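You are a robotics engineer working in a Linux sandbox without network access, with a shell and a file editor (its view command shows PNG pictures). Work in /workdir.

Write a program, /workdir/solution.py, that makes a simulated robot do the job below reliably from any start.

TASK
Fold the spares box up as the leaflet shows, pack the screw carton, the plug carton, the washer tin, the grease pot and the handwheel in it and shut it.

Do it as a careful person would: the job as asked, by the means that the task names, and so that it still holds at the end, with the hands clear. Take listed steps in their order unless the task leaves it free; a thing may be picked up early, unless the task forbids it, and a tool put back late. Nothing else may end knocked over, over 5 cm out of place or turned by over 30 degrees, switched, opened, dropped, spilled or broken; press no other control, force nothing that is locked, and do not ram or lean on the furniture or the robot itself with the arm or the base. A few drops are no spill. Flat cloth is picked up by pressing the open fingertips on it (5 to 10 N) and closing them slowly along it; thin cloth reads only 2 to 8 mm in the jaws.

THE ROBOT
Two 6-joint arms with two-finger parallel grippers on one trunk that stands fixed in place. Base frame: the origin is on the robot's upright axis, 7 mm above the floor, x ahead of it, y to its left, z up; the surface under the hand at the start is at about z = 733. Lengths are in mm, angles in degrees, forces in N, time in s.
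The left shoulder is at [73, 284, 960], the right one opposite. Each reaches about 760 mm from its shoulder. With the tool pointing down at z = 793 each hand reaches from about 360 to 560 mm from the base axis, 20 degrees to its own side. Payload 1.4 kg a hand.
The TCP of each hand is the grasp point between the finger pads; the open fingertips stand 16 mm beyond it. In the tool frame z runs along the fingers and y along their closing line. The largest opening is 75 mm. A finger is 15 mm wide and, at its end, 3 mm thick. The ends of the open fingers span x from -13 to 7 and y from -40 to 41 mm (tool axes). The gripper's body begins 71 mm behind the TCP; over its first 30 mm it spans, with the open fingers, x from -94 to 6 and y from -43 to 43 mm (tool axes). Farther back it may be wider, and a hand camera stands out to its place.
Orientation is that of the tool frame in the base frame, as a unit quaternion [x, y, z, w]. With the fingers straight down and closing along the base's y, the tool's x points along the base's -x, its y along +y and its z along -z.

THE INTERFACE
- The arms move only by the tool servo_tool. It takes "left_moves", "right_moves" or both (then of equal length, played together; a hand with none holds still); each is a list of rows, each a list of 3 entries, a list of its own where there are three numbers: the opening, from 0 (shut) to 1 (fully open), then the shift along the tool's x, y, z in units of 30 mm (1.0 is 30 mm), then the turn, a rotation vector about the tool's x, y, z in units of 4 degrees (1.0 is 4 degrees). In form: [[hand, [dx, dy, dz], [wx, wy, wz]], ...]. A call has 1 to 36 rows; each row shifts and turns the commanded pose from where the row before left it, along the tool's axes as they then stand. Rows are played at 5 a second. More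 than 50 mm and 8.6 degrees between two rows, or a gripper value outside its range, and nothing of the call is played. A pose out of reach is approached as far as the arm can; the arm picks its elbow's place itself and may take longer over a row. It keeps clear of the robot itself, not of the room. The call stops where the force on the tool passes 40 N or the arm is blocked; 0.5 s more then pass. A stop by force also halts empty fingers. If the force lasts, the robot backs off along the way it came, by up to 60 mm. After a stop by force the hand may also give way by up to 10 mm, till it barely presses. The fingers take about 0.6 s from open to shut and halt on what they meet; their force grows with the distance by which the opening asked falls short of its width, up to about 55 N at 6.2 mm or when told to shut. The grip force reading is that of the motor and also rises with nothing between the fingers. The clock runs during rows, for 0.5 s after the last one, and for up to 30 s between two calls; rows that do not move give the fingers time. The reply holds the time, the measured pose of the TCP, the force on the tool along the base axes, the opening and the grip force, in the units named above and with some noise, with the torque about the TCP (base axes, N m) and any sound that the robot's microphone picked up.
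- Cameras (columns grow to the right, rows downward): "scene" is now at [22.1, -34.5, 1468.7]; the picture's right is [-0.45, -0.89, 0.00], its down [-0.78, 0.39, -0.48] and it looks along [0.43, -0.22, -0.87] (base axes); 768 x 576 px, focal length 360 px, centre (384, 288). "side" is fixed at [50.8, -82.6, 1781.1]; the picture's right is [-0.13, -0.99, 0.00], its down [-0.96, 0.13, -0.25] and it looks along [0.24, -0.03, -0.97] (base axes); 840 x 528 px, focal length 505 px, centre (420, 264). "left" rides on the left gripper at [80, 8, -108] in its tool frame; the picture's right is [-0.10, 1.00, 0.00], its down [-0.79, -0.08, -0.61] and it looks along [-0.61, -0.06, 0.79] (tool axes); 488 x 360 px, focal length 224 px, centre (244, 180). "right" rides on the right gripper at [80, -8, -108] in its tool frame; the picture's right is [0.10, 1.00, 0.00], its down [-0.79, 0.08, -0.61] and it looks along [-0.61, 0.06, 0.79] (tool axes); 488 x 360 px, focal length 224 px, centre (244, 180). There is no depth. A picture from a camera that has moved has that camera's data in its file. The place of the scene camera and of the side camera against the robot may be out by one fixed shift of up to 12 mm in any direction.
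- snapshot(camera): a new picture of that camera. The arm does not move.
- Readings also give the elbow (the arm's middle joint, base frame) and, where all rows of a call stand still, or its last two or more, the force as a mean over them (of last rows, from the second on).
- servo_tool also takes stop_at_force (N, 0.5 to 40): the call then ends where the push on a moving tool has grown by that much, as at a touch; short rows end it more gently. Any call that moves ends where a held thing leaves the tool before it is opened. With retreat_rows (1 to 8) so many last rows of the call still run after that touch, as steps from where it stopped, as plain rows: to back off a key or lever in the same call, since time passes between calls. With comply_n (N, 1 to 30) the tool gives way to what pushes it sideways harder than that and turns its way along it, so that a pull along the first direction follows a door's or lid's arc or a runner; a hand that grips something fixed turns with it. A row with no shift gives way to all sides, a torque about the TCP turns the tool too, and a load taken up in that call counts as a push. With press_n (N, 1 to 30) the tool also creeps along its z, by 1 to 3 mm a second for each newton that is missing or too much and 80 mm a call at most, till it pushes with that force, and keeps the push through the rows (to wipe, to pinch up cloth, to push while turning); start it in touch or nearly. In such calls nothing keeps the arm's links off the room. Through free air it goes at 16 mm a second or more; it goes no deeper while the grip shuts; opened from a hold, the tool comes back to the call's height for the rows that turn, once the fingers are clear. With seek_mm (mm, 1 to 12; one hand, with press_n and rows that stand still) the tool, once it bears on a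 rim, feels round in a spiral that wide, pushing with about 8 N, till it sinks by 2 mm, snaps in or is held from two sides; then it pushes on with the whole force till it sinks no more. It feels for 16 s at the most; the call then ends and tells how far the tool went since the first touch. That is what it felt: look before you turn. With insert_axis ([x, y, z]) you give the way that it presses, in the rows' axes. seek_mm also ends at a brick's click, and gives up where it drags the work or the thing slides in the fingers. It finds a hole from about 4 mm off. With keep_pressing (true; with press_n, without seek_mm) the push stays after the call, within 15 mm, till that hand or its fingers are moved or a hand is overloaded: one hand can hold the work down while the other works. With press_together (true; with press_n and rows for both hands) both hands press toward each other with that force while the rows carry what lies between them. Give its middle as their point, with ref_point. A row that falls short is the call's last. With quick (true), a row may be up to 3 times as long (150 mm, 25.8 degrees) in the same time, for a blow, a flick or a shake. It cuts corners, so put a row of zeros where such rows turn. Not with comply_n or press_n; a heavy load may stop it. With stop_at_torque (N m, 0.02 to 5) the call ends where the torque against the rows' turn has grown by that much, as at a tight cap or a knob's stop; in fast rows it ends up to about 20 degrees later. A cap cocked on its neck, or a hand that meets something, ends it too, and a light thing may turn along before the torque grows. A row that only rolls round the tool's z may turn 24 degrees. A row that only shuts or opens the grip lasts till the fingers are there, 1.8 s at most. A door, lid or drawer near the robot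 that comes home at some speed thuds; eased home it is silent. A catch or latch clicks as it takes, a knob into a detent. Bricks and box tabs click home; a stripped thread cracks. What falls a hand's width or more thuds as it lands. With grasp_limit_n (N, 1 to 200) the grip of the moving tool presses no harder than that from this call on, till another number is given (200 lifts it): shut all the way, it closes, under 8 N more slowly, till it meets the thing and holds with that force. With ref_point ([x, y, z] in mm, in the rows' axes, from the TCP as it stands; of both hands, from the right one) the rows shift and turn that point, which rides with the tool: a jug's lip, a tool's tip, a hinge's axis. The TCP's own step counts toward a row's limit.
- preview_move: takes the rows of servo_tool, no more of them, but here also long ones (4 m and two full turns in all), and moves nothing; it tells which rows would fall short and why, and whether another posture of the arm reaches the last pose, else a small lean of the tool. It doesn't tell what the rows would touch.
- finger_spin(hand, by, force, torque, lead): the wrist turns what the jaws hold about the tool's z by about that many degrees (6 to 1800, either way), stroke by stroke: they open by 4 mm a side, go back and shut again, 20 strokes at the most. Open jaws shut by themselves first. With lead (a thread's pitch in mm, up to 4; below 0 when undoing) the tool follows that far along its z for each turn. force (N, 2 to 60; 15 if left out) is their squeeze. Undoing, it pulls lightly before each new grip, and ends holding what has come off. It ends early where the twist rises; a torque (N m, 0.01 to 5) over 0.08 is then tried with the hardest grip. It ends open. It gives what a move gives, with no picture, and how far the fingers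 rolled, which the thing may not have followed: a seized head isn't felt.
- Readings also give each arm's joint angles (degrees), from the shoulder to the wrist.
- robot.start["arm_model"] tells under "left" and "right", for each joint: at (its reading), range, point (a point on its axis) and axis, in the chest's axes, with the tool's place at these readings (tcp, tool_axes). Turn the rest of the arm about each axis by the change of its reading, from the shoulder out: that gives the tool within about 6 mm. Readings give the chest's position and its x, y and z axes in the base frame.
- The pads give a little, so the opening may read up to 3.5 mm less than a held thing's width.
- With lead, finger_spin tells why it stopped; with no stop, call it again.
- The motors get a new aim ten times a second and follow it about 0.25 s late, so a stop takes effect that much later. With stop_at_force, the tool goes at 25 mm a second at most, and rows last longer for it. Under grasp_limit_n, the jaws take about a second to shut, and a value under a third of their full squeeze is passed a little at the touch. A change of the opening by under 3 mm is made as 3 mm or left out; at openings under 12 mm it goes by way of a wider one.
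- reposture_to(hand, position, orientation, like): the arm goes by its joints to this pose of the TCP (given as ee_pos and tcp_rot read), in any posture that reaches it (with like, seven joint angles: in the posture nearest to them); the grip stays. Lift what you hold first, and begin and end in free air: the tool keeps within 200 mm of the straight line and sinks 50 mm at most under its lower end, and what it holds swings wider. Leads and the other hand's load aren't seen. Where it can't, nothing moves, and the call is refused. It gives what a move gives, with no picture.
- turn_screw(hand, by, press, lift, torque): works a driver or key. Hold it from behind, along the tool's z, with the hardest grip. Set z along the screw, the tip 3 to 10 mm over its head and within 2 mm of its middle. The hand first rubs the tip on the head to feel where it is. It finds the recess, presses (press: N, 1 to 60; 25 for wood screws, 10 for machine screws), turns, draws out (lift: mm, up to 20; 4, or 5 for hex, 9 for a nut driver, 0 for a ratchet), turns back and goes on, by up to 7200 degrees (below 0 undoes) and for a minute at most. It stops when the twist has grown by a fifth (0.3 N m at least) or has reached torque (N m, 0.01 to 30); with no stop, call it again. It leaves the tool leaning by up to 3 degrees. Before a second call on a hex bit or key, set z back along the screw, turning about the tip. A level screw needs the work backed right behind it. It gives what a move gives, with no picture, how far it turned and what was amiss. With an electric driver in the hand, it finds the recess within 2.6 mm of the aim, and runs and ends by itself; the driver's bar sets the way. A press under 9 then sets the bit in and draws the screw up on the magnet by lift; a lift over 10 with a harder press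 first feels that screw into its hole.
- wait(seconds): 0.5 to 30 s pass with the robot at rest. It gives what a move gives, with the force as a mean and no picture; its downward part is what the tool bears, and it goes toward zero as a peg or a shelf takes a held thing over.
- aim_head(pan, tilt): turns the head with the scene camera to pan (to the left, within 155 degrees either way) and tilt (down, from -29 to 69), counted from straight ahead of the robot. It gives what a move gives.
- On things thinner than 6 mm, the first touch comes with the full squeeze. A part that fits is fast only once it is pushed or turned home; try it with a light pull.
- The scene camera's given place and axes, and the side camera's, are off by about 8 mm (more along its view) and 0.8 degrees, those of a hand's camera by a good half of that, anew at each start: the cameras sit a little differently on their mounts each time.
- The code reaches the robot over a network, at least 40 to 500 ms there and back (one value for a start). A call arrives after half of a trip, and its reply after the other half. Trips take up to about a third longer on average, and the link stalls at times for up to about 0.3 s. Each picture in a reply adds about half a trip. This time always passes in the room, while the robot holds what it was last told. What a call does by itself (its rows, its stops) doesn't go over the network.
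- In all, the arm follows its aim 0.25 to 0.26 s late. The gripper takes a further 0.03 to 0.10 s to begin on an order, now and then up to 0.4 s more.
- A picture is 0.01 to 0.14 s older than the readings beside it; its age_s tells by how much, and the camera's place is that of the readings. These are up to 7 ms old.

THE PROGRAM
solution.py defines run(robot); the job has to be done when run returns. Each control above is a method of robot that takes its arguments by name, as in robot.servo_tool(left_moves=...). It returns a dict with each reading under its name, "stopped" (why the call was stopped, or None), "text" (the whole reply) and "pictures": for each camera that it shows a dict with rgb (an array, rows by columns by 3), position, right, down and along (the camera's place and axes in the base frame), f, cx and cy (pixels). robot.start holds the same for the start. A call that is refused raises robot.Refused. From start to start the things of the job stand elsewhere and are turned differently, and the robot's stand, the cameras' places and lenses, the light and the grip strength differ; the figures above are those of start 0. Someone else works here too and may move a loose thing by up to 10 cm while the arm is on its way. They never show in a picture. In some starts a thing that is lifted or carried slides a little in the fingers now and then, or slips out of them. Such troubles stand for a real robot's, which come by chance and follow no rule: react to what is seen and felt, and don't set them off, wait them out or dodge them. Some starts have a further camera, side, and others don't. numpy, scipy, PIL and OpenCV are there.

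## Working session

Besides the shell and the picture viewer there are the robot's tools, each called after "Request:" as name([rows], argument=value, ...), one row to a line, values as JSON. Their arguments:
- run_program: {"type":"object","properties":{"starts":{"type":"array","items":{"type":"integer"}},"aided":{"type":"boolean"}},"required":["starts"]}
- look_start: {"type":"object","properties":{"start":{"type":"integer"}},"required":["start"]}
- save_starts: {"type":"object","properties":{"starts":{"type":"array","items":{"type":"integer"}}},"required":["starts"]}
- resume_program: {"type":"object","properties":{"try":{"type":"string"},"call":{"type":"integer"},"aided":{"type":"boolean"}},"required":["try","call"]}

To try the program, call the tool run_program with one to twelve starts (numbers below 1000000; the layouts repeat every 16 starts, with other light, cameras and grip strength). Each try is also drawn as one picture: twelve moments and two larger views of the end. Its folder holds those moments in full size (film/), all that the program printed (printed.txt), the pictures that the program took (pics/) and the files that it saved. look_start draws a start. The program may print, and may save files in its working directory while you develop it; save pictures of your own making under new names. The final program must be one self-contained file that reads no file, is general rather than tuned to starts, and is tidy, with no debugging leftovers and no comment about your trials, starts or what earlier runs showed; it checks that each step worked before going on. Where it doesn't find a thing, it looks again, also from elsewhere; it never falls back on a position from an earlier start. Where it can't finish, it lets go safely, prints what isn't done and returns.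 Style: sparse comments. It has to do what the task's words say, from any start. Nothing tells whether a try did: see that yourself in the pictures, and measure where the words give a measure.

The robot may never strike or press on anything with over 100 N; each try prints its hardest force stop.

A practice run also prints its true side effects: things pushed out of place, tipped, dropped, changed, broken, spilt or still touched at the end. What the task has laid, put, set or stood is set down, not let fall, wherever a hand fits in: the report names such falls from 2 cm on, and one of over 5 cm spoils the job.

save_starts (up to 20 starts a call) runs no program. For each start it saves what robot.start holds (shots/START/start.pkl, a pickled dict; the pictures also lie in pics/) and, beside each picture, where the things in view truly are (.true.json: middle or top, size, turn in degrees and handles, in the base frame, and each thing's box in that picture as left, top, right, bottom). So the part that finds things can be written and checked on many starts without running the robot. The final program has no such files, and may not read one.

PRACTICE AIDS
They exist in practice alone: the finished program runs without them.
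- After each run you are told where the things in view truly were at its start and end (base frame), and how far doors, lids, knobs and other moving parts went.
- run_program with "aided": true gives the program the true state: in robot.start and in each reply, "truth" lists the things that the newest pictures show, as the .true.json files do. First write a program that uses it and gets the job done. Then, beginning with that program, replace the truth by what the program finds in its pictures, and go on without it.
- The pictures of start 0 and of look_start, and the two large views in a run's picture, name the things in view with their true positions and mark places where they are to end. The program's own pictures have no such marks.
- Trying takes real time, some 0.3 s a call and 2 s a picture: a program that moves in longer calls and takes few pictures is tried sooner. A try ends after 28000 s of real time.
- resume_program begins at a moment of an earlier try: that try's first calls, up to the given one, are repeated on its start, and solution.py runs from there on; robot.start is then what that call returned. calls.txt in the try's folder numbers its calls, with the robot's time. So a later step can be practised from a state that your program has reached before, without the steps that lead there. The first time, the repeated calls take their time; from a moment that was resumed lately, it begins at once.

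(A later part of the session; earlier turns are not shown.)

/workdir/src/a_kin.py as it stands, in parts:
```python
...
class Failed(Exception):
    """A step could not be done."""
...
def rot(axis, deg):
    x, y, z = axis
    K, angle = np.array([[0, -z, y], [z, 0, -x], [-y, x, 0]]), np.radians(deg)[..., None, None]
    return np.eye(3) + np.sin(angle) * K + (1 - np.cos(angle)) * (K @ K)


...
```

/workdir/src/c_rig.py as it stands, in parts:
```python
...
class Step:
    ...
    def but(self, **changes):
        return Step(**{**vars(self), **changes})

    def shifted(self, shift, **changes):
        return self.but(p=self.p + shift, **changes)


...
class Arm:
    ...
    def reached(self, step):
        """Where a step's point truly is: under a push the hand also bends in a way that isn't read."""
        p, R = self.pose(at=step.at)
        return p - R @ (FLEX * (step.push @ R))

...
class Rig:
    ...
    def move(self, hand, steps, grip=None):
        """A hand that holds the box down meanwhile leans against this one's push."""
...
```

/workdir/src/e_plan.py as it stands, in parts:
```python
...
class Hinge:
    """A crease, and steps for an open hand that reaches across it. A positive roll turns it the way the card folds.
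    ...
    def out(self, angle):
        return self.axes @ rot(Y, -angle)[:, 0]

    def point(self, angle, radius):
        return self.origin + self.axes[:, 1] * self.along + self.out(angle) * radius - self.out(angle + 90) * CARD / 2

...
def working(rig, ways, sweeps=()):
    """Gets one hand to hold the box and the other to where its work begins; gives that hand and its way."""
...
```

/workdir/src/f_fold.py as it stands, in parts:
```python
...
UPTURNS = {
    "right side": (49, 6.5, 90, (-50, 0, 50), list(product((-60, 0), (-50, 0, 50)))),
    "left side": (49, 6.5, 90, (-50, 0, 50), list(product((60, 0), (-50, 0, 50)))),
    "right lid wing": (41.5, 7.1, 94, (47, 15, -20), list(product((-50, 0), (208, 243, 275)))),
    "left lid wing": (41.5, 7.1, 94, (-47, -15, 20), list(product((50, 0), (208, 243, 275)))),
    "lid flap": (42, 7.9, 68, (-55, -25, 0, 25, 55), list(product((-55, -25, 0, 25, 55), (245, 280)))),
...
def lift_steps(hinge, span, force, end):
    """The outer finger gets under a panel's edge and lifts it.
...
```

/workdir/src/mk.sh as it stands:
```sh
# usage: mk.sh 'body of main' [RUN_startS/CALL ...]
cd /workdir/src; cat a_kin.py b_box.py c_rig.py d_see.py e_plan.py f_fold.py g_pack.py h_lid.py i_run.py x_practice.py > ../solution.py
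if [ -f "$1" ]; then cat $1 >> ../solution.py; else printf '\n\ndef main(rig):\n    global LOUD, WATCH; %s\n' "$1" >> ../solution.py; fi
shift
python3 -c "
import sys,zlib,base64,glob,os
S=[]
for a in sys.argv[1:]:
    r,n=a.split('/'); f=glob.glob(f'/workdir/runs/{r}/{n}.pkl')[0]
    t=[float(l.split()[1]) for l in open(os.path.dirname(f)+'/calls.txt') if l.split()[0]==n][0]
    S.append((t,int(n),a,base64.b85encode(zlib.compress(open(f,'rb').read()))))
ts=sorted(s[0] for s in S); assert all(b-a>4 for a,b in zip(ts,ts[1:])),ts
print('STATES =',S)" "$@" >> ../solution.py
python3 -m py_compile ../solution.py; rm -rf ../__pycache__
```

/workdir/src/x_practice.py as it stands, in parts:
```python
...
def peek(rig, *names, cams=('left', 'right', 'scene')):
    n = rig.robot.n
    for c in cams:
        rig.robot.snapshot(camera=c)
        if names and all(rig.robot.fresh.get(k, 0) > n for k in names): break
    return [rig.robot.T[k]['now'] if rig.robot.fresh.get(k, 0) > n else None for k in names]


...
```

View /workdir/v/a.png

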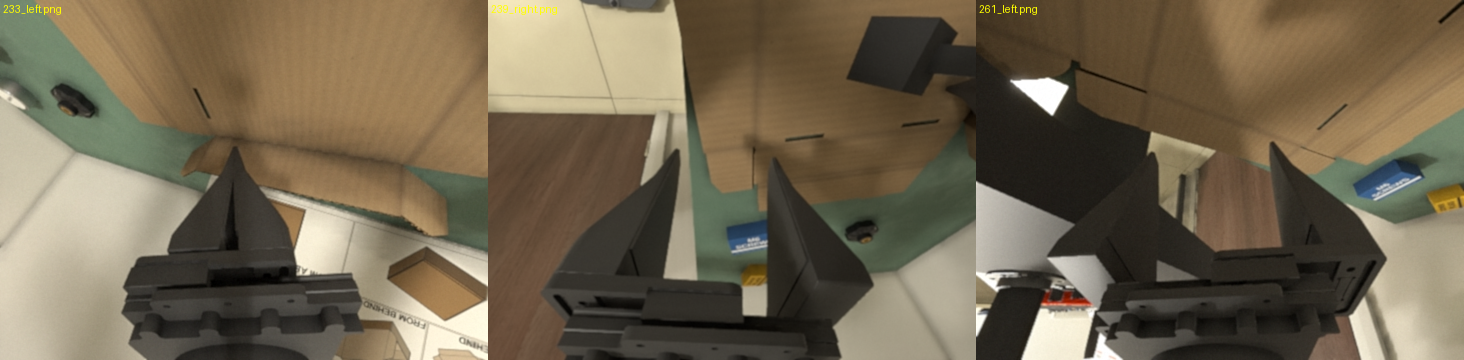

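```bash
cd /workdir; grep -hoE 'plan-?[0-9]+ [lr] \([-0-9, ]+\) [-0-9,]+ (peak[0-9]+,-?[0-9]+N|slip [0-9]+ \[[^]]*\]|\[[0-9]+ STOP)' runs/133_*/log.txt | grep -vE 'peak1[0-9][0-9]' | sed -E 's/plan-?[0-9]+ //; s/\(-?[0-9]+, -?1, -?([0-9]+)\) [-0-9,]+/\1/; s/peak.*/ok/; s/slip.*/slip/; s/\[[0-9]+ //' | sort | uniq -c
cd src; cat > ../exp/e5.py <<'E'
def main(rig):
    name = 'left side'
    span, force, goal = UPTURNS[name][:3]
    with working(rig, partial(upturn_ways, name), [{name: 60}, {name: 90}]) as (hand, way):
        hinge = Hinge(rig.box, name, way); arm = rig.arms[hand]
        first, steps = lift_steps(hinge, span, force, 48)
        for s in first + steps[:2]:
            rig.move(hand, [s])
            print(((arm.reached(s) - s.p) @ hinge.axes).round(1), 'P', s.push @ hinge.axes, 'F', arm.force @ hinge.axes, 'q', arm.q, arm.told - arm.q)
            if np.linalg.norm(arm.reached(s) - s.p) > 30: break
        print(hand, way); raise Failed('x')
E
sh mk.sh ../exp/e5.py 133_start3/198
```

```text
      1 l 10 slip
     13 l 20 ok
      1 l 20 slip
      6 l 30 ok
     11 l 9 ok
      3 r 0 STOP
      3 r 10 STOP
      1 r 20 STOP
      7 r 20 ok
      4 r 20 slip
      2 r 30 slip
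     13 r 9 ok
      1 r 9 slip
```

Request:
resume_program(try="133_start3", call=198)

```text
start 3: the program ran to its end; ended at 397 s after 19 calls; force stops 0; side effects: spares is still touched; picture: runs/136_start3/film.png
truly, at the start (base frame, mm): spares box middle [340.0, 200.0, 744.0], turned 67.0 degrees; screw carton middle [456.0, -81.0, 754.0], turned 53.0 degrees; spares box inside top [338.0, 200.0, 746.0], turned 67.0 degrees; plug carton middle [572.0, -178.0, 754.0], turned 119.0 degrees; washer tin middle [692.0, -66.0, 753.0], turned -22.0 degrees; grease pot middle [578.0, -76.0, 755.0], turned 117.0 degrees; handwheel middle [598.0, 23.0, 755.0], turned 178.0 degrees; spares box left side middle [290.0, 84.0, 744.0], turned to 0.0 degrees (shut 90.0, open 0.0); spares box left back ear middle [183.0, 130.0, 744.0], turned to 0.0 degrees (shut 90.0, open 0.0); spares box back wall middle [233.0, 246.0, 744.0], turned to -0.0 degrees (shut 90.0, open 0.0); spares box left front ear middle [397.0, 37.0, 744.0], turned to -0.0 degrees (shut 90.0, open 0.0); spares box front wall middle [446.0, 153.0, 744.0], turned to -0.0 degrees (shut 90.0, open 0.0); spares box wall top middle [472.0, 142.0, 744.0], turned to -0.0 degrees (shut 90.0, open 0.0); spares box inner wall middle [497.0, 132.0, 744.0], turned to -0.0 degrees (shut 90.0, open 0.0); spares box right side middle [390.0, 315.0, 744.0], turned to 0.0 degrees (shut 90.0, open 0.0); spares box right back ear middle [284.0, 361.0, 744.0], turned to 0.0 degrees (shut 90.0, open 0.0)
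truly, at the end (base frame, mm): spares box middle [343.0, 160.0, 744.0], turned 48.0 degrees; screw carton middle [456.0, -81.0, 754.0], turned 53.0 degrees; spares box inside top [342.0, 161.0, 746.0], turned 48.0 degrees; plug carton middle [572.0, -178.0, 754.0], turned 119.0 degrees; washer tin middle [692.0, -66.0, 753.0], turned -22.0 degrees; grease pot middle [578.0, -76.0, 755.0], turned 117.0 degrees; handwheel middle [598.0, 23.0, 755.0], turned 178.0 degrees; spares box right side middle [410.0, 234.0, 769.0], turned to 93.2 degrees (shut 90.0, open 0.0); spares box left side middle [259.0, 66.0, 744.0], turned to 0.0 degrees (shut 90.0, open 0.0); spares box left front ear middle [346.0, -12.0, 744.0], turned to 0.0 degrees (shut 90.0, open 0.0); spares box right back ear middle [340.0, 321.0, 770.0], turned to -39.3 degrees (shut 90.0, open 0.0); spares box right front ear middle [505.0, 174.0, 770.0], turned to -39.2 degrees (shut 90.0, open 0.0); spares box back wall middle [256.0, 238.0, 744.0], turned to 0.0 degrees (shut 90.0, open 0.0); spares box front wall middle [429.0, 82.0, 744.0], turned to 0.1 degrees (shut 90.0, open 0.0); spares box wall top middle [450.0, 63.0, 744.0], turned to -0.0 degrees (shut 90.0, open 0.0); spares box left back ear middle [173.0, 144.0, 744.0], turned to 0.5 degrees (shut 90.0, open 0.0)
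truly, parts that move: spares box left side turns from 90 (shut) to 0 (open) degrees: 0 at the start, 0 to 1.1 on the way, 0 at the end; spares box left back ear turns from 90 (shut) to 0 (open) degrees: 0 at the start, 0 to 0.5 on the way, 0.5 at the end; spares box back wall turns from 90 (shut) to 0 (open) degrees: -0 at the start, -0 to 0.1 on the way, 0 at the end; spares box left front ear turns from 90 (shut) to 0 (open) degrees: -0 at the start, -0 to -0 on the way, 0 at the end; spares box front wall turns from 90 (shut) to 0 (open) degrees: -0 at the start, -0 to 0.1 on the way, 0.1 at the end; spares box wall top turns from 90 (shut) to 0 (open) degrees: -0 at the start, -0 to -0 on the way, -0 at the end; spares box inner wall turns from 90 (shut) to 0 (open) degrees: -0 at the start, -0 to -0 on the way, -0 at the end; spares box right side turns from 90 (shut) to 0 (open) degrees: 0 at the start, 0 to 160.2 on the way, 93.2 at the end
[-0.6 -0.7 -1. ] P [0. 0. 0.] F [2.4 0.4 0.5] q [ 51.   31.7 101.3  44.9  98.3 100.9] [-0.1  0.4 -0.5 -0.1  0.3  0.1]
[ 0.1  0.3 -0.8] P [0. 0. 0.] F [ 0.5 -0.2  0.1] q [ 50.9  39.3 104.9  34.1  98.4 100.9] [ 0.1  0.5  0.6 -0.5  0.2  0.1]
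[ 1.   0.3 -2.8] P [ 0.  0. -5.] F [0.1 0.1 6.8] q [ 51.1  39.5 105.2  33.7  98.6 100.9] [-0.1  1.6  1.1  0.3  0.5  0.1]
[ 8.1 -2.1 -2.5] P [-12.  -0.  -3.] F [16.6  0.1  2.4] q [ 51.1  40.3 103.2  34.5  98.3 101.2] [ -0.6  -0.2  -4.6 -16.5   1.4   2.5]
[ 7.9 -2.3 -2.4] P [-12.   -0.   -1.5] F [10.3 -1.5 -0.8] q [ 41.   41.9 105.7  28.5  75.4  90.8] [ -0.9  -0.8  -3.  -17.   -0.7   2. ]
[ 8.2 -0.8 -2.6] P [-12.  -0.  -1.] F [14.1  0.   2.3] q [41.5 46.5 96.5 37.1 73.  72.7] [ -0.2  -0.7  -4.8 -15.3  -0.8   1.7]
[ 8.2 -0.7 -7.2] P [-12.   -0.    1.5] F [11.2 -0.5 -7.8] q [41.7 46.5 96.2 37.5 73.3 72.6] [ -0.4  -3.3  -5.  -14.7  -2.2   1.9]
[  8.9  -0.7 -12.3] P [-12.   -0.    3.1] F [14.3 -1.8 -8. ] q [41.7 46.5 96.2 37.5 73.3 72.6] [ -0.4  -4.2  -5.5 -13.7  -2.9   2.1]
right (50, 1, -20)
ERR Failed('x') []
```

```bash
cd /workdir/src; cat > ../exp/e5.py <<'E'
def main(rig):
    name = 'left side'
    span, force, goal = UPTURNS[name][:3]
    with working(rig, partial(upturn_ways, name), [{name: 60}, {name: 90}]) as (hand, way):
        hinge = Hinge(rig.box, name, way); arm = rig.arms[hand]
        for sign, P0, P, Yw, roll, full, dn in ((-1,-8,14,9,-8,12,1.5), (-1,-8,14,9,-8,12,4), (-1,-8,20,9,-8,12,1.5), (-1,-8,14,15,-8,12,1.5), (-1,-8,14,9,-16,12,1.5), (-1,-8,14,9,0,12,1.5), (-1,-8,14,9,-8,8,1.5), (1,-8,14,9,-8,12,1.5)):
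            def edge(angle, lean=0.0, lift=0.0, pitch=P, yaw=Yw, speed=5 + span / 5, **more):
                rocked = copy(hinge)
                rocked.pitch = sign * pitch
                step = rocked.step(hinge.point(angle, span), roll, 55, push=lift * Z - lean * hinge.out(0), speed=speed, **more)
                return step.but(R=rot(Z, -sign * yaw) @ step.R, at=step.at * (np.sign(pitch), 1, 1))
            beside = edge(0, 0, 0, P0, -Yw, 30).shifted(9 * hinge.out(0))
            rig.move(hand, [beside.shifted(20 * Z), beside, beside.but(push=-5 * Z, hold=1)])
            print(sign, P0, P, Yw, roll, full, dn, end=': ')
            for s in [edge(0, full, -3, P0, -Yw, 30, hold=2), edge(0, full, -dn, pitch=P / 2, yaw=-Yw), edge(0, full, -dn, yaw=-Yw, hold=1), edge(0, full, -dn, yaw=0.01), edge(0, full, -dn + 0.5, hold=1)]:
                rig.move(hand, [s])
                print(peek(rig, name, cams=(hand, 'scene'))[0], ((arm.reached(s) - s.p) @ hinge.axes)[::2].round(1), end=' ')
            print()
            rig.move(hand, [s.but(push=-2 * Z), s.shifted(9 * hinge.out(0), push=0 * Z), s.shifted(9 * hinge.out(0) + 20 * Z, push=0 * Z)])
        raise Failed('x')
E
sh mk.sh ../exp/e5.py 133_start3/198
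```

```text
(no output)
```

Request:
resume_program(try="133_start3", call=198, aided=true)

```text
start 3: the program ran to its end; ended at 513 s after 107 calls; force stops 0; side effects: spares is still touched; picture: runs/137_start3/film.png
truly, at the start (base frame, mm): spares box middle [340.0, 200.0, 744.0], turned 67.0 degrees; screw carton middle [456.0, -81.0, 754.0], turned 53.0 degrees; spares box inside top [338.0, 200.0, 746.0], turned 67.0 degrees; plug carton middle [572.0, -178.0, 754.0], turned 119.0 degrees; washer tin middle [692.0, -66.0, 753.0], turned -22.0 degrees; grease pot middle [578.0, -76.0, 755.0], turned 117.0 degrees; handwheel middle [598.0, 23.0, 755.0], turned 178.0 degrees; spares box left side middle [290.0, 84.0, 744.0], turned to 0.0 degrees (shut 90.0, open 0.0); spares box left back ear middle [183.0, 130.0, 744.0], turned to 0.0 degrees (shut 90.0, open 0.0); spares box back wall middle [233.0, 246.0, 744.0], turned to -0.0 degrees (shut 90.0, open 0.0); spares box left front ear middle [397.0, 37.0, 744.0], turned to -0.0 degrees (shut 90.0, open 0.0); spares box front wall middle [446.0, 153.0, 744.0], turned to -0.0 degrees (shut 90.0, open 0.0); spares box wall top middle [472.0, 142.0, 744.0], turned to -0.0 degrees (shut 90.0, open 0.0); spares box inner wall middle [497.0, 132.0, 744.0], turned to -0.0 degrees (shut 90.0, open 0.0); spares box right side middle [390.0, 315.0, 744.0], turned to 0.0 degrees (shut 90.0, open 0.0); spares box right back ear middle [284.0, 361.0, 744.0], turned to 0.0 degrees (shut 90.0, open 0.0)
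truly, at the end (base frame, mm): spares box middle [345.0, 161.0, 744.0], turned 49.0 degrees; screw carton middle [456.0, -81.0, 754.0], turned 53.0 degrees; spares box inside top [343.0, 162.0, 746.0], turned 49.0 degrees; plug carton middle [572.0, -178.0, 754.0], turned 119.0 degrees; washer tin middle [692.0, -66.0, 753.0], turned -22.0 degrees; grease pot middle [578.0, -76.0, 755.0], turned 117.0 degrees; handwheel middle [598.0, 23.0, 755.0], turned 178.0 degrees; spares box right side middle [411.0, 236.0, 769.0], turned to 93.1 degrees (shut 90.0, open 0.0); spares box left side middle [261.0, 66.0, 745.0], turned to 1.2 degrees (shut 90.0, open 0.0); spares box left front ear middle [350.0, -12.0, 745.0], turned to 0.0 degrees (shut 90.0, open 0.0); spares box right back ear middle [340.0, 321.0, 770.0], turned to -39.3 degrees (shut 90.0, open 0.0); spares box right front ear middle [506.0, 177.0, 770.0], turned to -39.2 degrees (shut 90.0, open 0.0); spares box back wall middle [257.0, 237.0, 744.0], turned to 0.0 degrees (shut 90.0, open 0.0); spares box front wall middle [432.0, 84.0, 744.0], turned to 0.1 degrees (shut 90.0, open 0.0); spares box wall top middle [453.0, 66.0, 744.0], turned to -0.0 degrees (shut 90.0, open 0.0); spares box left back ear middle [175.0, 142.0, 745.0], turned to 0.4 degrees (shut 90.0, open 0.0)
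truly, parts that move: spares box left side turns from 90 (shut) to 0 (open) degrees: 0 at the start, 0 to 5.2 on the way, 1.2 at the end; spares box left back ear turns from 90 (shut) to 0 (open) degrees: 0 at the start, 0 to 0.5 on the way, 0.4 at the end; spares box back wall turns from 90 (shut) to 0 (open) degrees: -0 at the start, -0 to 0.1 on the way, 0 at the end; spares box left front ear turns from 90 (shut) to 0 (open) degrees: -0 at the start, -0 to -0 on the way, 0 at the end; spares box front wall turns from 90 (shut) to 0 (open) degrees: -0 at the start, -0 to 0.1 on the way, 0.1 at the end; spares box wall top turns from 90 (shut) to 0 (open) degrees: -0 at the start, -0 to -0 on the way, -0 at the end; spares box inner wall turns from 90 (shut) to 0 (open) degrees: -0 at the start, -0 to -0 on the way, -0 at the end; spares box right side turns from 90 (shut) to 0 (open) degrees: 0 at the start, 0 to 93.2 on the way, 93.1 at the end
-1 -8 14 9 -8 12 1.5: -0.0 [ 7.7 -1.3] -0.0 [ 7.3 -1.1] -0.0 [ 7.5 -0.9] -0.0 [ 7.9 -1.1] -0.0 [ 7.8 -1. ] 
-1 -8 14 9 -8 12 4: 0.0 [ 7.7 -2.2] 0.0 [ 7.9 -2.7] 0.0 [ 7.8 -2.4] 0.0 [ 8.  -2.7] 0.0 [ 8.3 -2.7] 
-1 -8 20 9 -8 12 1.5: -0.0 [1.3 2.7] 2.6 [0.9 1.8] 5.1 [0.4 1.5] 5.2 [-0.9  1.1] 5.2 [-0.3  1.3] 
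-1 -8 14 15 -8 12 1.5: 0.3 [1.5 2.7] 2.1 [1.1 1.4] 3.9 [1.  1.6] 4.1 [-1.8  0.9] 4.1 [-0.8  1. ] 
-1 -8 14 9 -16 12 1.5: -0.0 [ 8.  -6.4] -0.0 [ 7.8 -6.6] -0.0 [ 7.8 -6.2] -0.0 [ 8.3 -6.7] -0.0 [ 8.8 -6.8] 
-1 -8 14 9 0 12 1.5: 1.0 [0.  4.2] -0.0 [-58.6  10.5] -0.0 [-91.4  25.3] -0.0 [-91.9  22.1] -0.0 [-92.7  19.9] 
-1 -8 14 9 -8 8 1.5: 0.0 [ 7.8 -1.7] 0.0 [ 7.5 -2. ] 0.0 [ 7.7 -2. ] 0.0 [ 8.  -2.4] 0.0 [ 8.3 -2.2] 
1 -8 14 9 -8 12 1.5: -0.0 [-0.4  2.3] 1.9 [-0.7  1.1] 3.8 [-0.7  1.1] 3.9 [-2.   1.3] 3.9 [-2.4  1.1] 
ERR Failed('x') []
```

```bash
cd /workdir/src; cat d_see.py
```

```text
# ---------------------------------------------------------------- seeing

BENCH_HEIGHT = 740.0
MOUNTS = {"left": ((79.7, 8.1, -108.1), (-0.4974, -0.5472, 1.6015)), "right": ((80.7, -8.3, -107.3), (-0.5342, -0.4841, 1.4144))}
FINGER_OUTLINE = np.array([(9.8, 19, -48), (6, 7.5, -10.5), (6, 2.7, 16), (6, 0, 16), (-7, 0, 16), (-40, -0.3, -34)])


def rim_samples():
    """Points along the edges of each panel, the way out of the panel there, and whether that edge is a cut one."""
    rows = []
    for index, (_, _, _, flat) in enumerate(PANELS.values()):
        for a, b in zip(flat, np.roll(flat, -1, 0)):
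            out = unit(np.cross(b - a, Z))
            out *= np.sign(out @ (a - flat.mean(0)))
            for point in np.linspace(a, b, 2 * int(np.linalg.norm(b - a) / 7) + 1)[1::2]:
                cut = all(cv2.pointPolygonTest(np.float32(other[3][:, :2]), tuple((point + out)[:2]), False) < 0 for other in PANELS.values())
                rows.append((index, point, out, cut))
    return [np.array(column) for column in zip(*rows)]


RIM_PANEL, RIM_POINT, RIM_OUT, RIM_CUT = rim_samples()
RIM_EDGE = np.cumsum(np.r_[0, (np.diff(RIM_PANEL) != 0) | (np.abs(np.diff(RIM_OUT, axis=0)).max(1) > 0.01)])


def rim(box):
    """The rim's points in the room, with the ways out and the panels' normals."""
    shifts, turns = (np.array(part)[RIM_PANEL] for part in zip(*map(box.pose, PANELS)))
    return shifts + np.einsum("nij,nj->ni", turns, RIM_POINT), np.einsum("nij,nj->ni", turns, RIM_OUT), turns[..., 2]


class Lens:
    def __init__(self, place, axes, f, centre):
        self.place, self.axes, self.f, self.centre = place, axes, f, centre

    def pixels(self, points):
        seen = (points - self.place) @ self.axes
        return np.clip(seen[..., :2] * self.f / np.maximum(seen[..., 2:], 1.0), -2e4, 2e4) + self.centre

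    def on_level(self, pixels, z):
        rays = (pixels - self.centre) / self.f @ self.axes.T[:2] + self.axes[:, 2]
        return self.place + rays * (z - self.place[2]) / np.minimum(rays[..., 2:], -0.05)

    def edges(self, points, alongs, outs):
        """The pixels of points on edges, and the edges' normals in the picture."""
        at = self.pixels(points)
        normals = unit(self.pixels(points + alongs) - at)[:, ::-1] * (-1, 1)
        return at, normals * np.sign(((self.pixels(points + outs) - at) * normals).sum(1))[:, None]


def sample(image, pixels):
    return map_coordinates(image, [pixels[..., 1], pixels[..., 0]], np.float32, order=1)


def across(image, at, normals, offsets):
    return sample(image, at[:, None] + normals[:, None] * np.reshape(offsets, (-1, 1)))


class View:
    """A picture with its colours sorted. The green of the bench tells the camera's colour cast."""

    def __init__(self, camera, picture, cast=None):
        self.camera, self.picture = camera, picture
        self.q, self.mount, self.arms = None, None, []
        self.rgb = cv2.GaussianBlur(np.float32(picture["rgb"]), (0, 0), 0.8)
        r, g, b = np.moveaxis(self.rgb, 2, 0)
        warm, golden = (r - g) / (r + g + 8), (g - b) / (g + b + 8)
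        bench = (warm < -0.025) & (golden > 0.02)
        if bench.sum() > (500 if cast is None else 5000):
            cast = np.median([warm[bench], golden[bench]], 1) - (-0.095, 0.04)
        self.cast = cast
        self.warm, self.golden = np.subtract([warm, golden], np.reshape((0.02, 0.06) if cast is None else cast, (2, 1, 1)))
        self.ruddy = r - g
        self.card = (np.abs(self.warm - 0.095) < 0.05) & (np.abs(self.golden - 0.135) < 0.08)
        self.green = (self.warm < -0.045) & (self.golden > -0.04)
        level = np.median(np.r_[g[self.green | self.card], 90])
        self.pale = (np.abs(self.warm + 0.005) < 0.04) & (g > 1.05 * level)
        patches = cv2.connectedComponents(np.uint8(self.rgb.max(2) < 0.6 * level))[1]
        self.dark = ~np.isin(patches, [0, *patches[-1]])
        self.kind = np.float32(self.card) - (self.green | self.pale)
        self.light = np.log(r + 12)

    def lens(self, errors):
        """The errors are the camera's turn, that of its focal length in percent, and those of what carries it."""
        picture = self.picture
        if self.camera == "scene":
            place = picture["position"] + errors[4:]
            axes = turned(errors[:3]) @ Rot.from_matrix(np.transpose([picture[key] for key in ("right", "down", "along")])).as_matrix()
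        else:
            p, R = Build(self.camera, errors[4:]).pose(self.q)
            place = p + R @ (MOUNTS[self.camera][0] + self.mount)
            axes = R @ turned(errors[:3]) @ Rot.from_rotvec(MOUNTS[self.camera][1]).as_matrix()
        return Lens(place, axes, picture["f"] * (1 + errors[3] / 100), np.array([picture["cx"], picture["cy"]]) - 0.5)

    def cover(self, lens, box):
        mask = np.zeros(self.card.shape, np.uint8)
        for name in PANELS:
            cv2.fillPoly(mask, [np.int32(lens.pixels(box.outline(name)).round())], 1)
        return mask

    def misfit(self, lens, box):
        """The share of bare bench where the box should be."""
        inside = cv2.erode(self.cover(lens, box), np.ones((5, 5))) > 0
        return self.green[inside].sum() / ((self.green | self.card)[inside].sum() + 1)

    def past_arms(self, lens):
        clear = np.pad(np.ones(np.subtract(self.card.shape, 4), np.uint8), 2)
        for centres, radii in self.arms:
            for pixel, depth, radius in zip(lens.pixels(centres), (centres - lens.place) @ lens.axes[:, 2], radii):
                if depth > 1.5 * radius + 10:
                    cv2.circle(clear, tuple(map(int, pixel)), int(lens.f * (radius + 2) / depth), 0, -1)
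        return clear

    def likeness(self, lens, clear, box, names):
        """How well the picture bears out the faces and edges of these panels, and the row of flutes in the cut ones."""
        points, outs, faces = rim(box)
        own = np.isin(RIM_PANEL, [list(PANELS).index(name) for name in names])
        own[own] = ~box.hides(lens.place, points[own] + outs[own])
        points, outs, faces = points[own], outs[own], faces[own]
        alongs, sights = np.cross(outs, faces), unit(lens.place - points)
        facing, at = (outs * sights).sum(1) > 0, lens.pixels(points)
        weight = np.minimum(np.linalg.norm(lens.pixels(points + 7 * alongs) - at, axis=1), 7) * sample(clear, at)
        near = points + np.multiply.outer(np.arange(-1.5, 2) * FLUTE / 4, alongs)
        waves = (sample(self.light, lens.pixels(near)) * np.exp(2j * np.pi / FLUTE * (near * alongs).sum(2))).mean(0)
        signs = [3 * waves / (np.abs(waves) + 0.05) * RIM_CUT[own] * facing]
        for face in (faces, -faces):
            sides = across(self.light, *lens.edges(points + face * CARD / 2, alongs, np.cross(alongs, sights)), (-1, 1))
            signs.append(np.tanh((sides[:, 1] - sides[:, 0]) / 0.3) * (facing | ((face * sights).sum(1) > 0)))
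        by_edge = weight * signs @ (RIM_EDGE[own, None] == np.unique(RIM_EDGE[own]))
        return np.abs(by_edge).sum() + 0.16 * self.kind[(self.cover(lens, box) & clear) > 0].sum()

    def skyline(self, lens, box):
        """Which of the rim's points lie on the box's outline, with their pixels and normals."""
        points, outs, faces = rim(box)
        alongs = np.cross(outs, faces)
        aside = np.cross(alongs, points - lens.place)
        aside *= np.sign((aside * outs).sum(1))[:, None]
        lift = np.sign((aside * faces).sum(1))[:, None] * CARD / 2
        at, normals = lens.edges(points + lift * faces, alongs, unit(aside))
        free = across(self.cover(lens, box), at, normals, (2, 5, 8)).max(1) == 0
        free &= (at > 3).all(1) & (at < 2 * lens.centre - 3).all(1)
        return free, at[free], normals[free]

    def card_edges(self, at, normals, reach):
        """How far along each normal the card ends; nan where it doesn't."""
        offsets = np.arange(-reach - 3, reach + 3.1, 0.5)
        kind, ruddy = (across(image, at, normals, offsets) for image in (self.kind, self.ruddy))
        drop = ruddy[:, 4:-8] - ruddy[:, 8:-4]
        score = drop * (kind[:, :-12] > 0.5) * (kind[:, 12:] < -0.5) * (1 - 0.5 * np.abs(offsets[6:-6]) / reach)
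        rows, k = np.arange(len(at)), score[:, 1:-1].argmax(1) + 1
        before, peak, after = drop[rows, k - 1], drop[rows, k], drop[rows, k + 1]
        found = (score[rows, k] > 3) & (peak >= np.maximum(before, after))
        return np.where(found, offsets[k + 6] + 0.25 * (before - after) / np.minimum(before - 2 * peak + after, -1e-6), np.nan)


def mount_error(view):
    """How far a hand's camera sits from its nominal place, from the outline of the open fingers."""
    corners = FINGER_OUTLINE + Y * OPEN / 2
    points, alongs = [], []
    for side, (a, b, count) in product((1, -1), zip(corners, corners[1:], (12, 8, 3, 3, 12))):
        points += list(np.linspace(a, b, count + 2)[1:-1] * (1, side, 1))
        alongs += [unit(b - a) * (side, 1, side)] * count
    points, picture = np.array(points), view.picture
    place, turn = MOUNTS[view.camera]
    lens = Lens(place, Rot.from_rotvec(turn).as_matrix(), picture["f"], np.array([picture["cx"], picture["cy"]]) - 0.5)
    normals = unit(lens.pixels(points + alongs) - lens.pixels(points))[:, ::-1] * (-1, 1)
    slopes = np.gradient(view.rgb[..., :2].max(2))[::-1]

    def contrast(pixels):
        return sum(sample(slope, pixels) * normals[:, k] for k, slope in enumerate(slopes))

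    shifts = np.array(list(product(np.arange(-16.5, 17, 1.5), repeat=3)))
    shift = shifts[np.tanh(contrast(lens.pixels(points - shifts[:, None])) / 4).mean(1).argmax()]
    for reach in (4, 2.5, 2):
        tried = lens.pixels(points - shift) + np.multiply.outer(np.arange(-reach, reach + 0.1, 0.25), normals)
        edges = tried[contrast(tried).argmax(0), np.arange(len(points))]
        shift = least_squares(lambda s: ((lens.pixels(points - s) - edges) * normals).sum(1), shift, loss="soft_l1", f_scale=0.4).x
    return shift


class Tracker:
    """A Kalman filter over the box's place and angles and the errors of the cameras and arms."""

    PARTS = {"place": np.r_[0:4], "angles": np.r_[4:19], "scene": np.r_[19:26], "left": np.r_[26:50], "right": np.r_[50:74]}
    PLAY = np.array([0.1, 0.15, 0.2, 0.4, 0.3, 0.3])
    HAND = np.r_[0.5, 0.5, 0.5, 1, 0.6, 1.5, 1.5, 5, 1.5, 5, PLAY, 12, 6, 6, 0.8, 0.8, 2, 2, 2]

    def __init__(self):
        self.state = np.zeros(74)
        self.spread = np.diag(np.r_[0, 0, 8, 0, 0, np.full(14, 0.4), 0.6, 0.6, 0.6, 1, 6, 6, 8, self.HAND, self.HAND] ** 2)
        self.postures = dict.fromkeys(HANDS, 0.0)

    @staticmethod
    def box_of(state):
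        return Box(state[:3], state[3], zip(PANELS, state[4:19]))

    @property
    def box(self):
        return self.box_of(self.state)

    @box.setter
    def box(self, box):
        self.state[:19] = [*box.centre, box.yaw, *box.angles.values()]

    def lens(self, view):
        return view.lens(self.state[self.PARTS[view.camera]])

    def build(self, hand):
        return Build(hand, self.state[self.PARTS[hand][4:]])

    def doubt(self, shift=0.0, turn=0.0, angles=()):
        more = np.r_[shift, shift, 0, turn, [dict(angles).get(name, 0) for name in PANELS]]
        self.spread[:19, :19] += np.diag(more ** 2)

    def loosen(self, hand, q):
        """What is known of the joints' play fades as the arm moves."""
        kept = np.exp(-np.linalg.norm(q - self.postures[hand]) / 60)
        play = self.PARTS[hand][10:16]
        self.state[play] *= kept
        self.spread[play] *= kept
        self.spread[:, play] *= kept
        self.spread[play, play] += (1 - kept ** 2) * self.PLAY ** 2
        self.postures[hand] = q

    def update(self, view):
        """Fits the box's outline to a picture. Returns how many points of it agree."""
        def outline(state):
            return view.lens(state[self.PARTS[view.camera]]).pixels(rim(self.box_of(state))[0])

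        if view.camera in HANDS:
            self.loosen(view.camera, view.q)
        state, first = self.state, outline(self.state)
        slopes = np.zeros((*first.shape, len(state)))
        for k in np.r_[0:19, self.PARTS[view.camera]]:
            slopes[..., k] = (outline(state + 0.05 * np.eye(len(state))[k]) - first) / 0.05
        for reach in (45, 30, 20, 13, 8, 5, 3, 2):
            lens, box = view.lens(state[self.PARTS[view.camera]]), self.box_of(state)
            free, at, normals = view.skyline(lens, box)
            J = np.einsum("ni,nik->nk", normals, slopes[free])
            unsure = 3 * np.sqrt(np.einsum("nk,nk->n", J @ self.spread, J)) + 4
            if reach > 1.5 * unsure.max(initial=4):
                continue
            off = view.card_edges(at, normals, reach)
            misfit = off + J @ (state - self.state)
            found = np.abs(misfit) < 1.5 * unsure
            J, misfit, left = J[found], misfit[found], off[found]
            for _ in range(6):
                noise = (0.5 + reach / 8) ** 2 * (1 + (4 * left / reach) ** 2) ** (1 if reach > 5 else 2)
                gain = np.linalg.solve(J @ self.spread @ J.T + np.diag(noise), J @ self.spread).T
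                left = misfit - J @ gain @ misfit
            state = self.state + gain @ misfit
        agreeing = int((np.abs(left) < 0.8).sum())
        if agreeing < max(10, 0.6 * len(left)):
            return 0
        self.state, self.spread = state, self.spread - gain @ J @ self.spread
        self.spread = (self.spread + self.spread.T) / 2
        return agreeing


class TopView:
    """A picture redrawn from above, as if all of it lay at one height."""

    def __init__(self, view, lens, middle, size, step, yaw=0.0):
        ticks = np.arange(-size / 2, size / 2 + step / 2, step)
        self.view, self.step = view, step
        self.points = middle + ticks[:, None, None] * heading(yaw + 90) + ticks[:, None] * heading(yaw)
        self.pixels = np.float32(lens.pixels(self.points))

    def of(self, image):
        return cv2.remap(np.float32(image), self.pixels, None, cv2.INTER_LINEAR)

    def stencil(self, polygons, reach):
        n = int(reach / self.step)
        fine = np.zeros((8 * n + 4,) * 2, np.float32)
        for polygon in polygons:
            cv2.fillPoly(fine, [np.int32(polygon[:, :2] * 4 / self.step + 4 * n + 2)], 1)
        return cv2.resize(fine, (2 * n + 1,) * 2, interpolation=cv2.INTER_AREA)

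    def best(self, scores):
        k = np.unravel_index(scores.argmax(), scores.shape)
        return scores[k], self.points[k]


def slid(image, stencil):
    return cv2.filter2D(image, -1, stencil, borderType=cv2.BORDER_CONSTANT)


def find_box(view, lens, box):
    """The likeliest places for a box that is folded like this one."""
    plan = TopView(view, lens, np.array([400, 0, box.centre[2]]), 1300, 4)
    card, other = plan.of(view.card), plan.of(view.kind < 0)
    found = []
    for yaw in range(-180, 180, 3):
        outlines = (lens.pixels(box.moved(box.centre, yaw).outline(name)) for name in PANELS)
        shape = plan.stencil([lens.on_level(pixels, box.centre[2]) - box.centre for pixels in outlines], 440)
< truncated lines 297-299 >
...or _, centre, yaw in sorted(found, key=lambda each: -each[0])[:6]]


def find_room(view, lens, z):
    """The bench, and the walls and the leaflet that stand at it, as blocks."""
    plan = TopView(view, lens, np.array([300, 0, z]), 1600, 3)
    green = cv2.morphologyEx(np.uint8(plan.of(view.green & (view.rgb[..., 1] > 35)) > 0.5), cv2.MORPH_OPEN, np.ones((5, 5)))
    border = plan.points[green > cv2.erode(green, np.ones((3, 3)))]

    def bounds(yaw):
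        points = border @ rot(Z, yaw)
        low, high = np.percentile(points, (1.5, 98.5), axis=0)
        return (np.minimum(np.abs(points - low), np.abs(points - high))[:, :2] < 4).sum(), low, high

    yaw = max(np.arange(-20, 70, 0.5), key=lambda yaw: bounds(yaw)[0])
    axes, (_, low, high) = rot(Z, yaw), bounds(yaw)
    strip = np.stack(np.broadcast_arrays(high[0] - np.arange(100.0, 145)[:, None], np.arange(low[1], high[1]), z), -1)
    bare, pale, card = (sample(np.float32(mask), lens.pixels(strip @ axes.T)) for mask in (view.green, view.pale, view.card))
    paper = np.convolve((pale + card - 3 * bare)[:9].mean(0), np.ones(420), "valid")
    edge = np.argmax(paper - np.arange(len(paper)) / 5)
    foot = strip[0, edge] - X * np.clip(pale[:, edge + 20:edge + 70].sum(0).mean(), 15, 35)
    return [block(0 * Z, axes, low - 40 * Z, high + 300 * Y)], [
        block(0 * Z, axes, (high[0], -2e3, 0), (2e3, 2e3, 2e3)), block(0 * Z, axes, (-500, low[1], 0), (2e3, -2e3, 2e3)),
        block(axes @ foot, axes @ rot(Y, 22.2), 0 * Z, (50, 435, 319))]


class Spare:
    """A thing to be packed. It shows its colour between two depths below its top, and may have a mark in the middle.

    One with a hub, given by its width and the height of its foot, is held by that."""

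    def __init__(self, size, depths, colour, mark=None, hub=None):
        self.size, self.depths, self.colour, self.mark, self.hub = np.array(size, float), depths, colour, mark, hub
        self.round = size[0] == size[1]
        self.radius = np.linalg.norm(self.outline(0)[0])
        self.foot, self.yaw, self.tries = None, 0.0, 0

    def block(self):
        half = self.size * (0.45 if self.round else 0.5)
        return block(self.foot, rot(Z, self.yaw), half * (-1, -1, 0), (*half[:2], self.size[2]))

    def outline(self, yaw):
        if self.round:
            return np.array([heading(deg) for deg in range(0, 360, 20)]) * self.size[0] / 2
        return np.array([(-1, -1, 0), (1, -1, 0), (1, 1, 0), (-1, 1, 0)]) * self.size / 2 @ rot(Z, yaw).T

    def find(self, view, lens, near, size, walls=()):
        """Looks for it on a square round a point of what it stands on. Returns its foot and yaw, or None."""
        top = near + self.size[2] * Z
        for size, step, turn in ((size, 2, 15), (24, 1, 2)):
            plan = TopView(view, lens, top, size + 110, step)
            own = cv2.morphologyEx(plan.of(self.colour(view)), cv2.MORPH_CLOSE, np.ones((9 // step | 1,) * 2))
            weight = np.float32((np.abs(plan.points - top).max(2) < size / 2) & (block_gaps(plan.points, 10, walls) > 0))
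            if self.mark:
                weight *= np.minimum(8 * cv2.blur(plan.of(self.mark(view)), (16 // step + 1,) * 2), 1)
            found = []
            for yaw in (0,) if self.round else range(0, 180, turn):
                rims = lens.on_level(lens.pixels(np.vstack([top + self.outline(yaw) - depth * Z for depth in self.depths])), top[2])
                shape = plan.stencil([cv2.convexHull(np.float32(rims - top)[:, :2].copy())[:, 0]], 70)
                ring = cv2.dilate(shape, np.ones((12 // step + 1,) * 2)) - shape
                found.append((*plan.best(weight * slid(own, shape / shape.sum() - ring / ring.sum())), yaw))
            score, top, yaw = max(found, key=lambda each: each[0])
        for reach in (13, 10) if self.mark and view.camera in HANDS else ():
            marked = plan.of(self.mark(view)) * (np.linalg.norm(plan.points - top, axis=2) < reach) + 1e-9
            top = np.tensordot(marked, plan.points) / marked.sum(dtype=float)
        return (top - self.size[2] * Z, yaw) if score > 0.45 else None


def spares():
    return {
        "screw carton": Spare((68, 44, 22), (0, 22), lambda view: view.golden < -0.1),
        "plug carton": Spare((54, 40, 22), (0, 22), lambda view: (view.golden > 0.3) & (view.warm < 0.25)),
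        "washer tin": Spare((46, 46, 20), (0, 0), lambda view: view.pale),
        "grease pot": Spare((40, 40, 24), (0, 8), lambda view: view.warm > 0.25),
        "handwheel": Spare((46, 46, 24), (12, 24), lambda view: view.dark, lambda view: view.golden > 0.17, (22, 12)),
    }


def best_of(fits):
    return max(fits, key=lambda fit: fit[1])


class Eyes:
    """Keeps the rig's knowledge of the box, the spares and its own arms up to date."""

    def __init__(self, rig):
        self.rig, self.tracker = rig, Tracker()
        self.casts, self.mounts, self.rng = {}, {hand: [] for hand in HANDS}, np.random.default_rng(0)

    def view(self, camera):
        arms, reply = self.rig.arms, self.rig.robot.wait(seconds=0.5)
        view = View(camera, self.rig.robot.snapshot(camera=camera)["pictures"][camera], self.casts.get(camera))
        self.casts[camera] = view.cast
        for arm in arms.values():
            arm.read(reply)
            centres, radii = arm.build.balls(arm.q[None], arm.opening)
            view.arms.append((centres[0], radii))
        if camera in HANDS:
            mounts = self.mounts[camera]
            if len(mounts) < 7 and arms[camera].opening > OPEN - 1:
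                mounts.append(mount_error(view))
            view.q, view.mount = arms[camera].posture(), np.median(mounts, 0)
        return view

    def fitted(self, views, box, *doubts):
        """What the tracker would make of these pictures, starting from this box, and how many points then agree."""
        tracker = deepcopy(self.tracker)
        tracker.box = box
        tracker.doubt(*doubts)
        return tracker, sum(map(tracker.update, views))

    def believe(self, tracker, agreeing):
        self.tracker, self.rig.box = tracker, tracker.box
        for hand, arm in self.rig.arms.items():
            arm.build = tracker.build(hand)
        return agreeing

    def locate(self, view, box):
        return best_of(self.fitted([view], each, 12, 2) for each in [box] + find_box(view, self.tracker.lens(view), box))

    def confirm(self):
        view = self.view("scene")
        if view.misfit(self.tracker.lens(view), self.rig.box) > 0.04:
            raise Failed("the box has moved")

    def track(self, hands=(), shift=3, turn=1):
        """Finds the box again, which has most likely moved no further than this. Returns how far it has."""
        box, views = self.rig.box, [self.view(camera) for camera in ("scene", *hands)]
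        tracker, agreeing = self.fitted(views, box, shift, turn)
        if not agreeing or views[0].misfit(tracker.lens(views[0]), tracker.box) > 0.04:
            log('LOST', agreeing, round(views[0].misfit(tracker.lens(views[0]), tracker.box), 3))
            tracker, agreeing = self.fitted(views, self.locate(views[0], box)[0].box, 12, 3)
        if not agreeing:
            raise Failed("the box is not to be seen")
        self.believe(tracker, agreeing)
        return box.distance(tracker.box)

    def gauge(self, shapes, views=()):
        """Finds out which of these sets of angles the box has. Returns whether all the pictures bear that out."""
        views, names = views or [self.view(camera) for camera in ("scene", *HANDS)], list(shapes[0])

        def fit(box, doubt=20):
            return self.fitted(views, box, 8, 3, {name: doubt if name in names else 1 for name in list(PANELS)[1:]})

        fits, others = [fit(self.rig.box)], [self.rig.box.folded(shape) for shape in ({}, *shapes[::len(shapes) // 6])]
        if best_of(fits)[1] < 40:
            fits += map(fit, others)
            log('GLOST', [fit[1] for fit in fits])
        if best_of(fits)[1] < 40:
            fits += [fit(self.locate(views[0], other)[0].box) for other in others]
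            log([fit[1] for fit in fits[-len(others):]])
        tracker = best_of(fits)[0]
        box, lenses, moving = tracker.box, [tracker.lens(view) for view in views], borne_by(names)
        clears = [view.past_arms(lens) for view, lens in zip(views, lenses)]

        @cache
        def score(angles):
            shape = box.folded(dict(zip(names, angles)))
            return sum(view.likeness(lens, clear, shape, moving) for view, lens, clear in zip(views, lenses, clears))

        best = [tuple(shape[name] for name in names) for shape in (*shapes, box.angles)]
        for step in (2, 1, 1):
            best = [near for angles in sorted(set(best), key=score)[-5:] for near in product(*((a - step, a, a + step) for a in angles))]
        box = self.rig.box.moved(box.centre, box.yaw).folded(dict(zip(names, max(best, key=score))))
        agreeing = self.believe(*fit(box, 1.5))
        log_gauge(self, names, views, box)
        misfits = [view.misfit(self.tracker.lens(view), self.rig.box) for view in views]
        log(*[] if agreeing > 30 and misfits[0] < 0.025 and max(misfits) < 0.1 else ['UNSURE', agreeing, np.round(misfits, 3) * 100])
        return agreeing > 30 and misfits[0] < 0.025 and max(misfits) < 0.1 and self.rig.inland(box.centre) > 0

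    def inspect(self, shapes):
        """Gauges from three sides: with the arms out of the way, and then with each hand in turn."""
        rig = self.rig
        for _ in range(3):
            rig.park(*HANDS)
            views = [self.view("scene")]
            if "back wall" in shapes[0]:
                self.gauge(shapes, views)
            target = np.mean([rig.box.outline(name).mean(0) for name in shapes[0]], 0)
            for hand in HANDS:
                sights = unit(target - [self.tracker.lens(view).place for view in views])
                for option in sorted(self.lookouts([hand], [target]), key=lambda option: max(sights @ unit(target - option.steps[0].p)))[:3]:
                    with suppress(Failed):
                        rig.travel(hand, option.steps[0])
                        views.append(self.view(hand))
                        break
                rig.park(hand)
            if self.gauge(shapes, views):
                return
        raise Failed("the box is not to be seen")

    def survey(self):
        rig, blank = self.rig, Box((400, 0, BENCH_HEIGHT), 0)
        for pan, tilt in ((-5, 62), (15, 66), (-25, 55)):
            rig.robot.aim_head(pan=pan, tilt=tilt)
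            view = self.view("scene")
            rig.bench, rig.walls = find_room(view, self.tracker.lens(view), BENCH_HEIGHT)
            rig.park(*HANDS)
            tracker, agreeing = self.locate(self.view("scene"), blank)
            if agreeing > 60:
                break
        else:
            raise Failed("the flat box is not to be seen")
        self.believe(tracker, agreeing)
        self.look_round()
        for hand in HANDS:
            self.calibrate(hand)
        self.look_round()
        for name in spares().keys() - rig.spares.keys():
            self.search(name)

    def look_round(self):
        rig, view = self.rig, self.view("scene")
        self.believe(*self.fitted([view], rig.box))
        rig.bench, rig.walls = find_room(view, self.tracker.lens(view), rig.box.centre[2])
        for name in spares():
            self.spot(name, view)

    def count_spares(self):
        if self.rig.spares:
            self.rig.park(*HANDS)
            view = self.glance("scene")
            for name in self.rig.spares:
                self.spot(name, view, 260)

    def glance(self, camera):
        view = self.view(camera)
        self.believe(*self.fitted([view], self.rig.box, 1, 0.4))
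        return view

    def spot(self, name, view, size=None):
        """Looks for a spare on a square round its last place, or on all of the bench."""
        rig = self.rig
        spare, z, lens = rig.spares.get(name) or spares()[name], rig.box.centre[2], self.tracker.lens(view)
        found = spare.find(view, lens, spare.foot if size else np.array([480, -80, z]), size or 760, rig.walls)
        if found:
            foot, spare.yaw = found
            if size and view.camera in HANDS and np.linalg.norm(foot - spare.foot) < 30:
                # A flat view tells little about the distance.
                sight = unit(foot - lens.place)
                ahead = unit(sight * (1, 1, 0))
                foot = foot - ahead * (ahead @ (foot - spare.foot)) * np.interp(-sight[2], (0.62, 0.78), (0.9, 0))
            spare.foot, rig.spares[name] = np.array([*foot[:2], z + CARD * rig.box.holds(foot)]), spare
            log_spot(self, name, view)
        return bool(found)

    def search(self, name):
        rig = self.rig
        rig.park(*HANDS)
        if self.spot(name, self.glance("scene")):
            return
        for x, y in ((0, -300), (0, 0), (150, -450), (-100, -450), (180, -150), (-150, -150)):
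            for option in self.lookouts(HANDS, [rig.box.at(x, y, 0)], 60)[:1]:
                with suppress(Failed):
                    rig.travel(option.hand, option.steps[0])
                    if self.spot(name, self.glance(option.hand)) or self.spot(name, self.glance("scene")):
                        return
        raise Failed(f"the {name} is not to be seen")

    def lookouts(self, hands, targets, count=150):
        """Free postures from which a hand's camera sees one of these points."""
        rig, rng, options = self.rig, self.rng, []
        for hand, target, _ in product(hands, targets, range(count)):
            R = leaning(*rng.uniform(0, (360, 360, 38)))
            sight = R @ (-0.45, 0, 0.89)
            if sight[2] < -0.65:
                options.append(Option(hand, [Step(target - sight * rng.uniform(230, 330), R, OPEN, np.array(MOUNTS[hand][0]))]))
        return [option for option in rig.rate(options)
                if option.merit > -10 and rig.berth(option.balls) > 45 and rig.apart(option.hand, option.balls) > 12]

    def calibrate(self, hand):
        rig, arm = self.rig, self.rig.arms[hand]
        targets = [rig.box.at(x, y, 0) for x, y in ((-90, -120), (90, -120), (100, 100), (0, -100))]
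        goals = arm.postures([option.steps[0] for option in self.lookouts([hand], targets)])
        visited, good = [], 0
        while good < 6:
            if len(visited) >= min(len(goals), 14):
                raise Failed(f"the {hand} camera does not find the box")
            novelty = np.linalg.norm(goals[:, None] - visited, axis=2).min(1) if visited else -np.abs(goals - goals.mean(0)).sum(1)
            visited.append(goals[novelty.argmax()])
            with suppress(Failed):
                rig.go(hand, visited[-1], OPEN)
                good += self.believe(*self.fitted([self.view(hand)], rig.box)) > 25
        rig.park(hand)
        arm.doubt = 0.0
```

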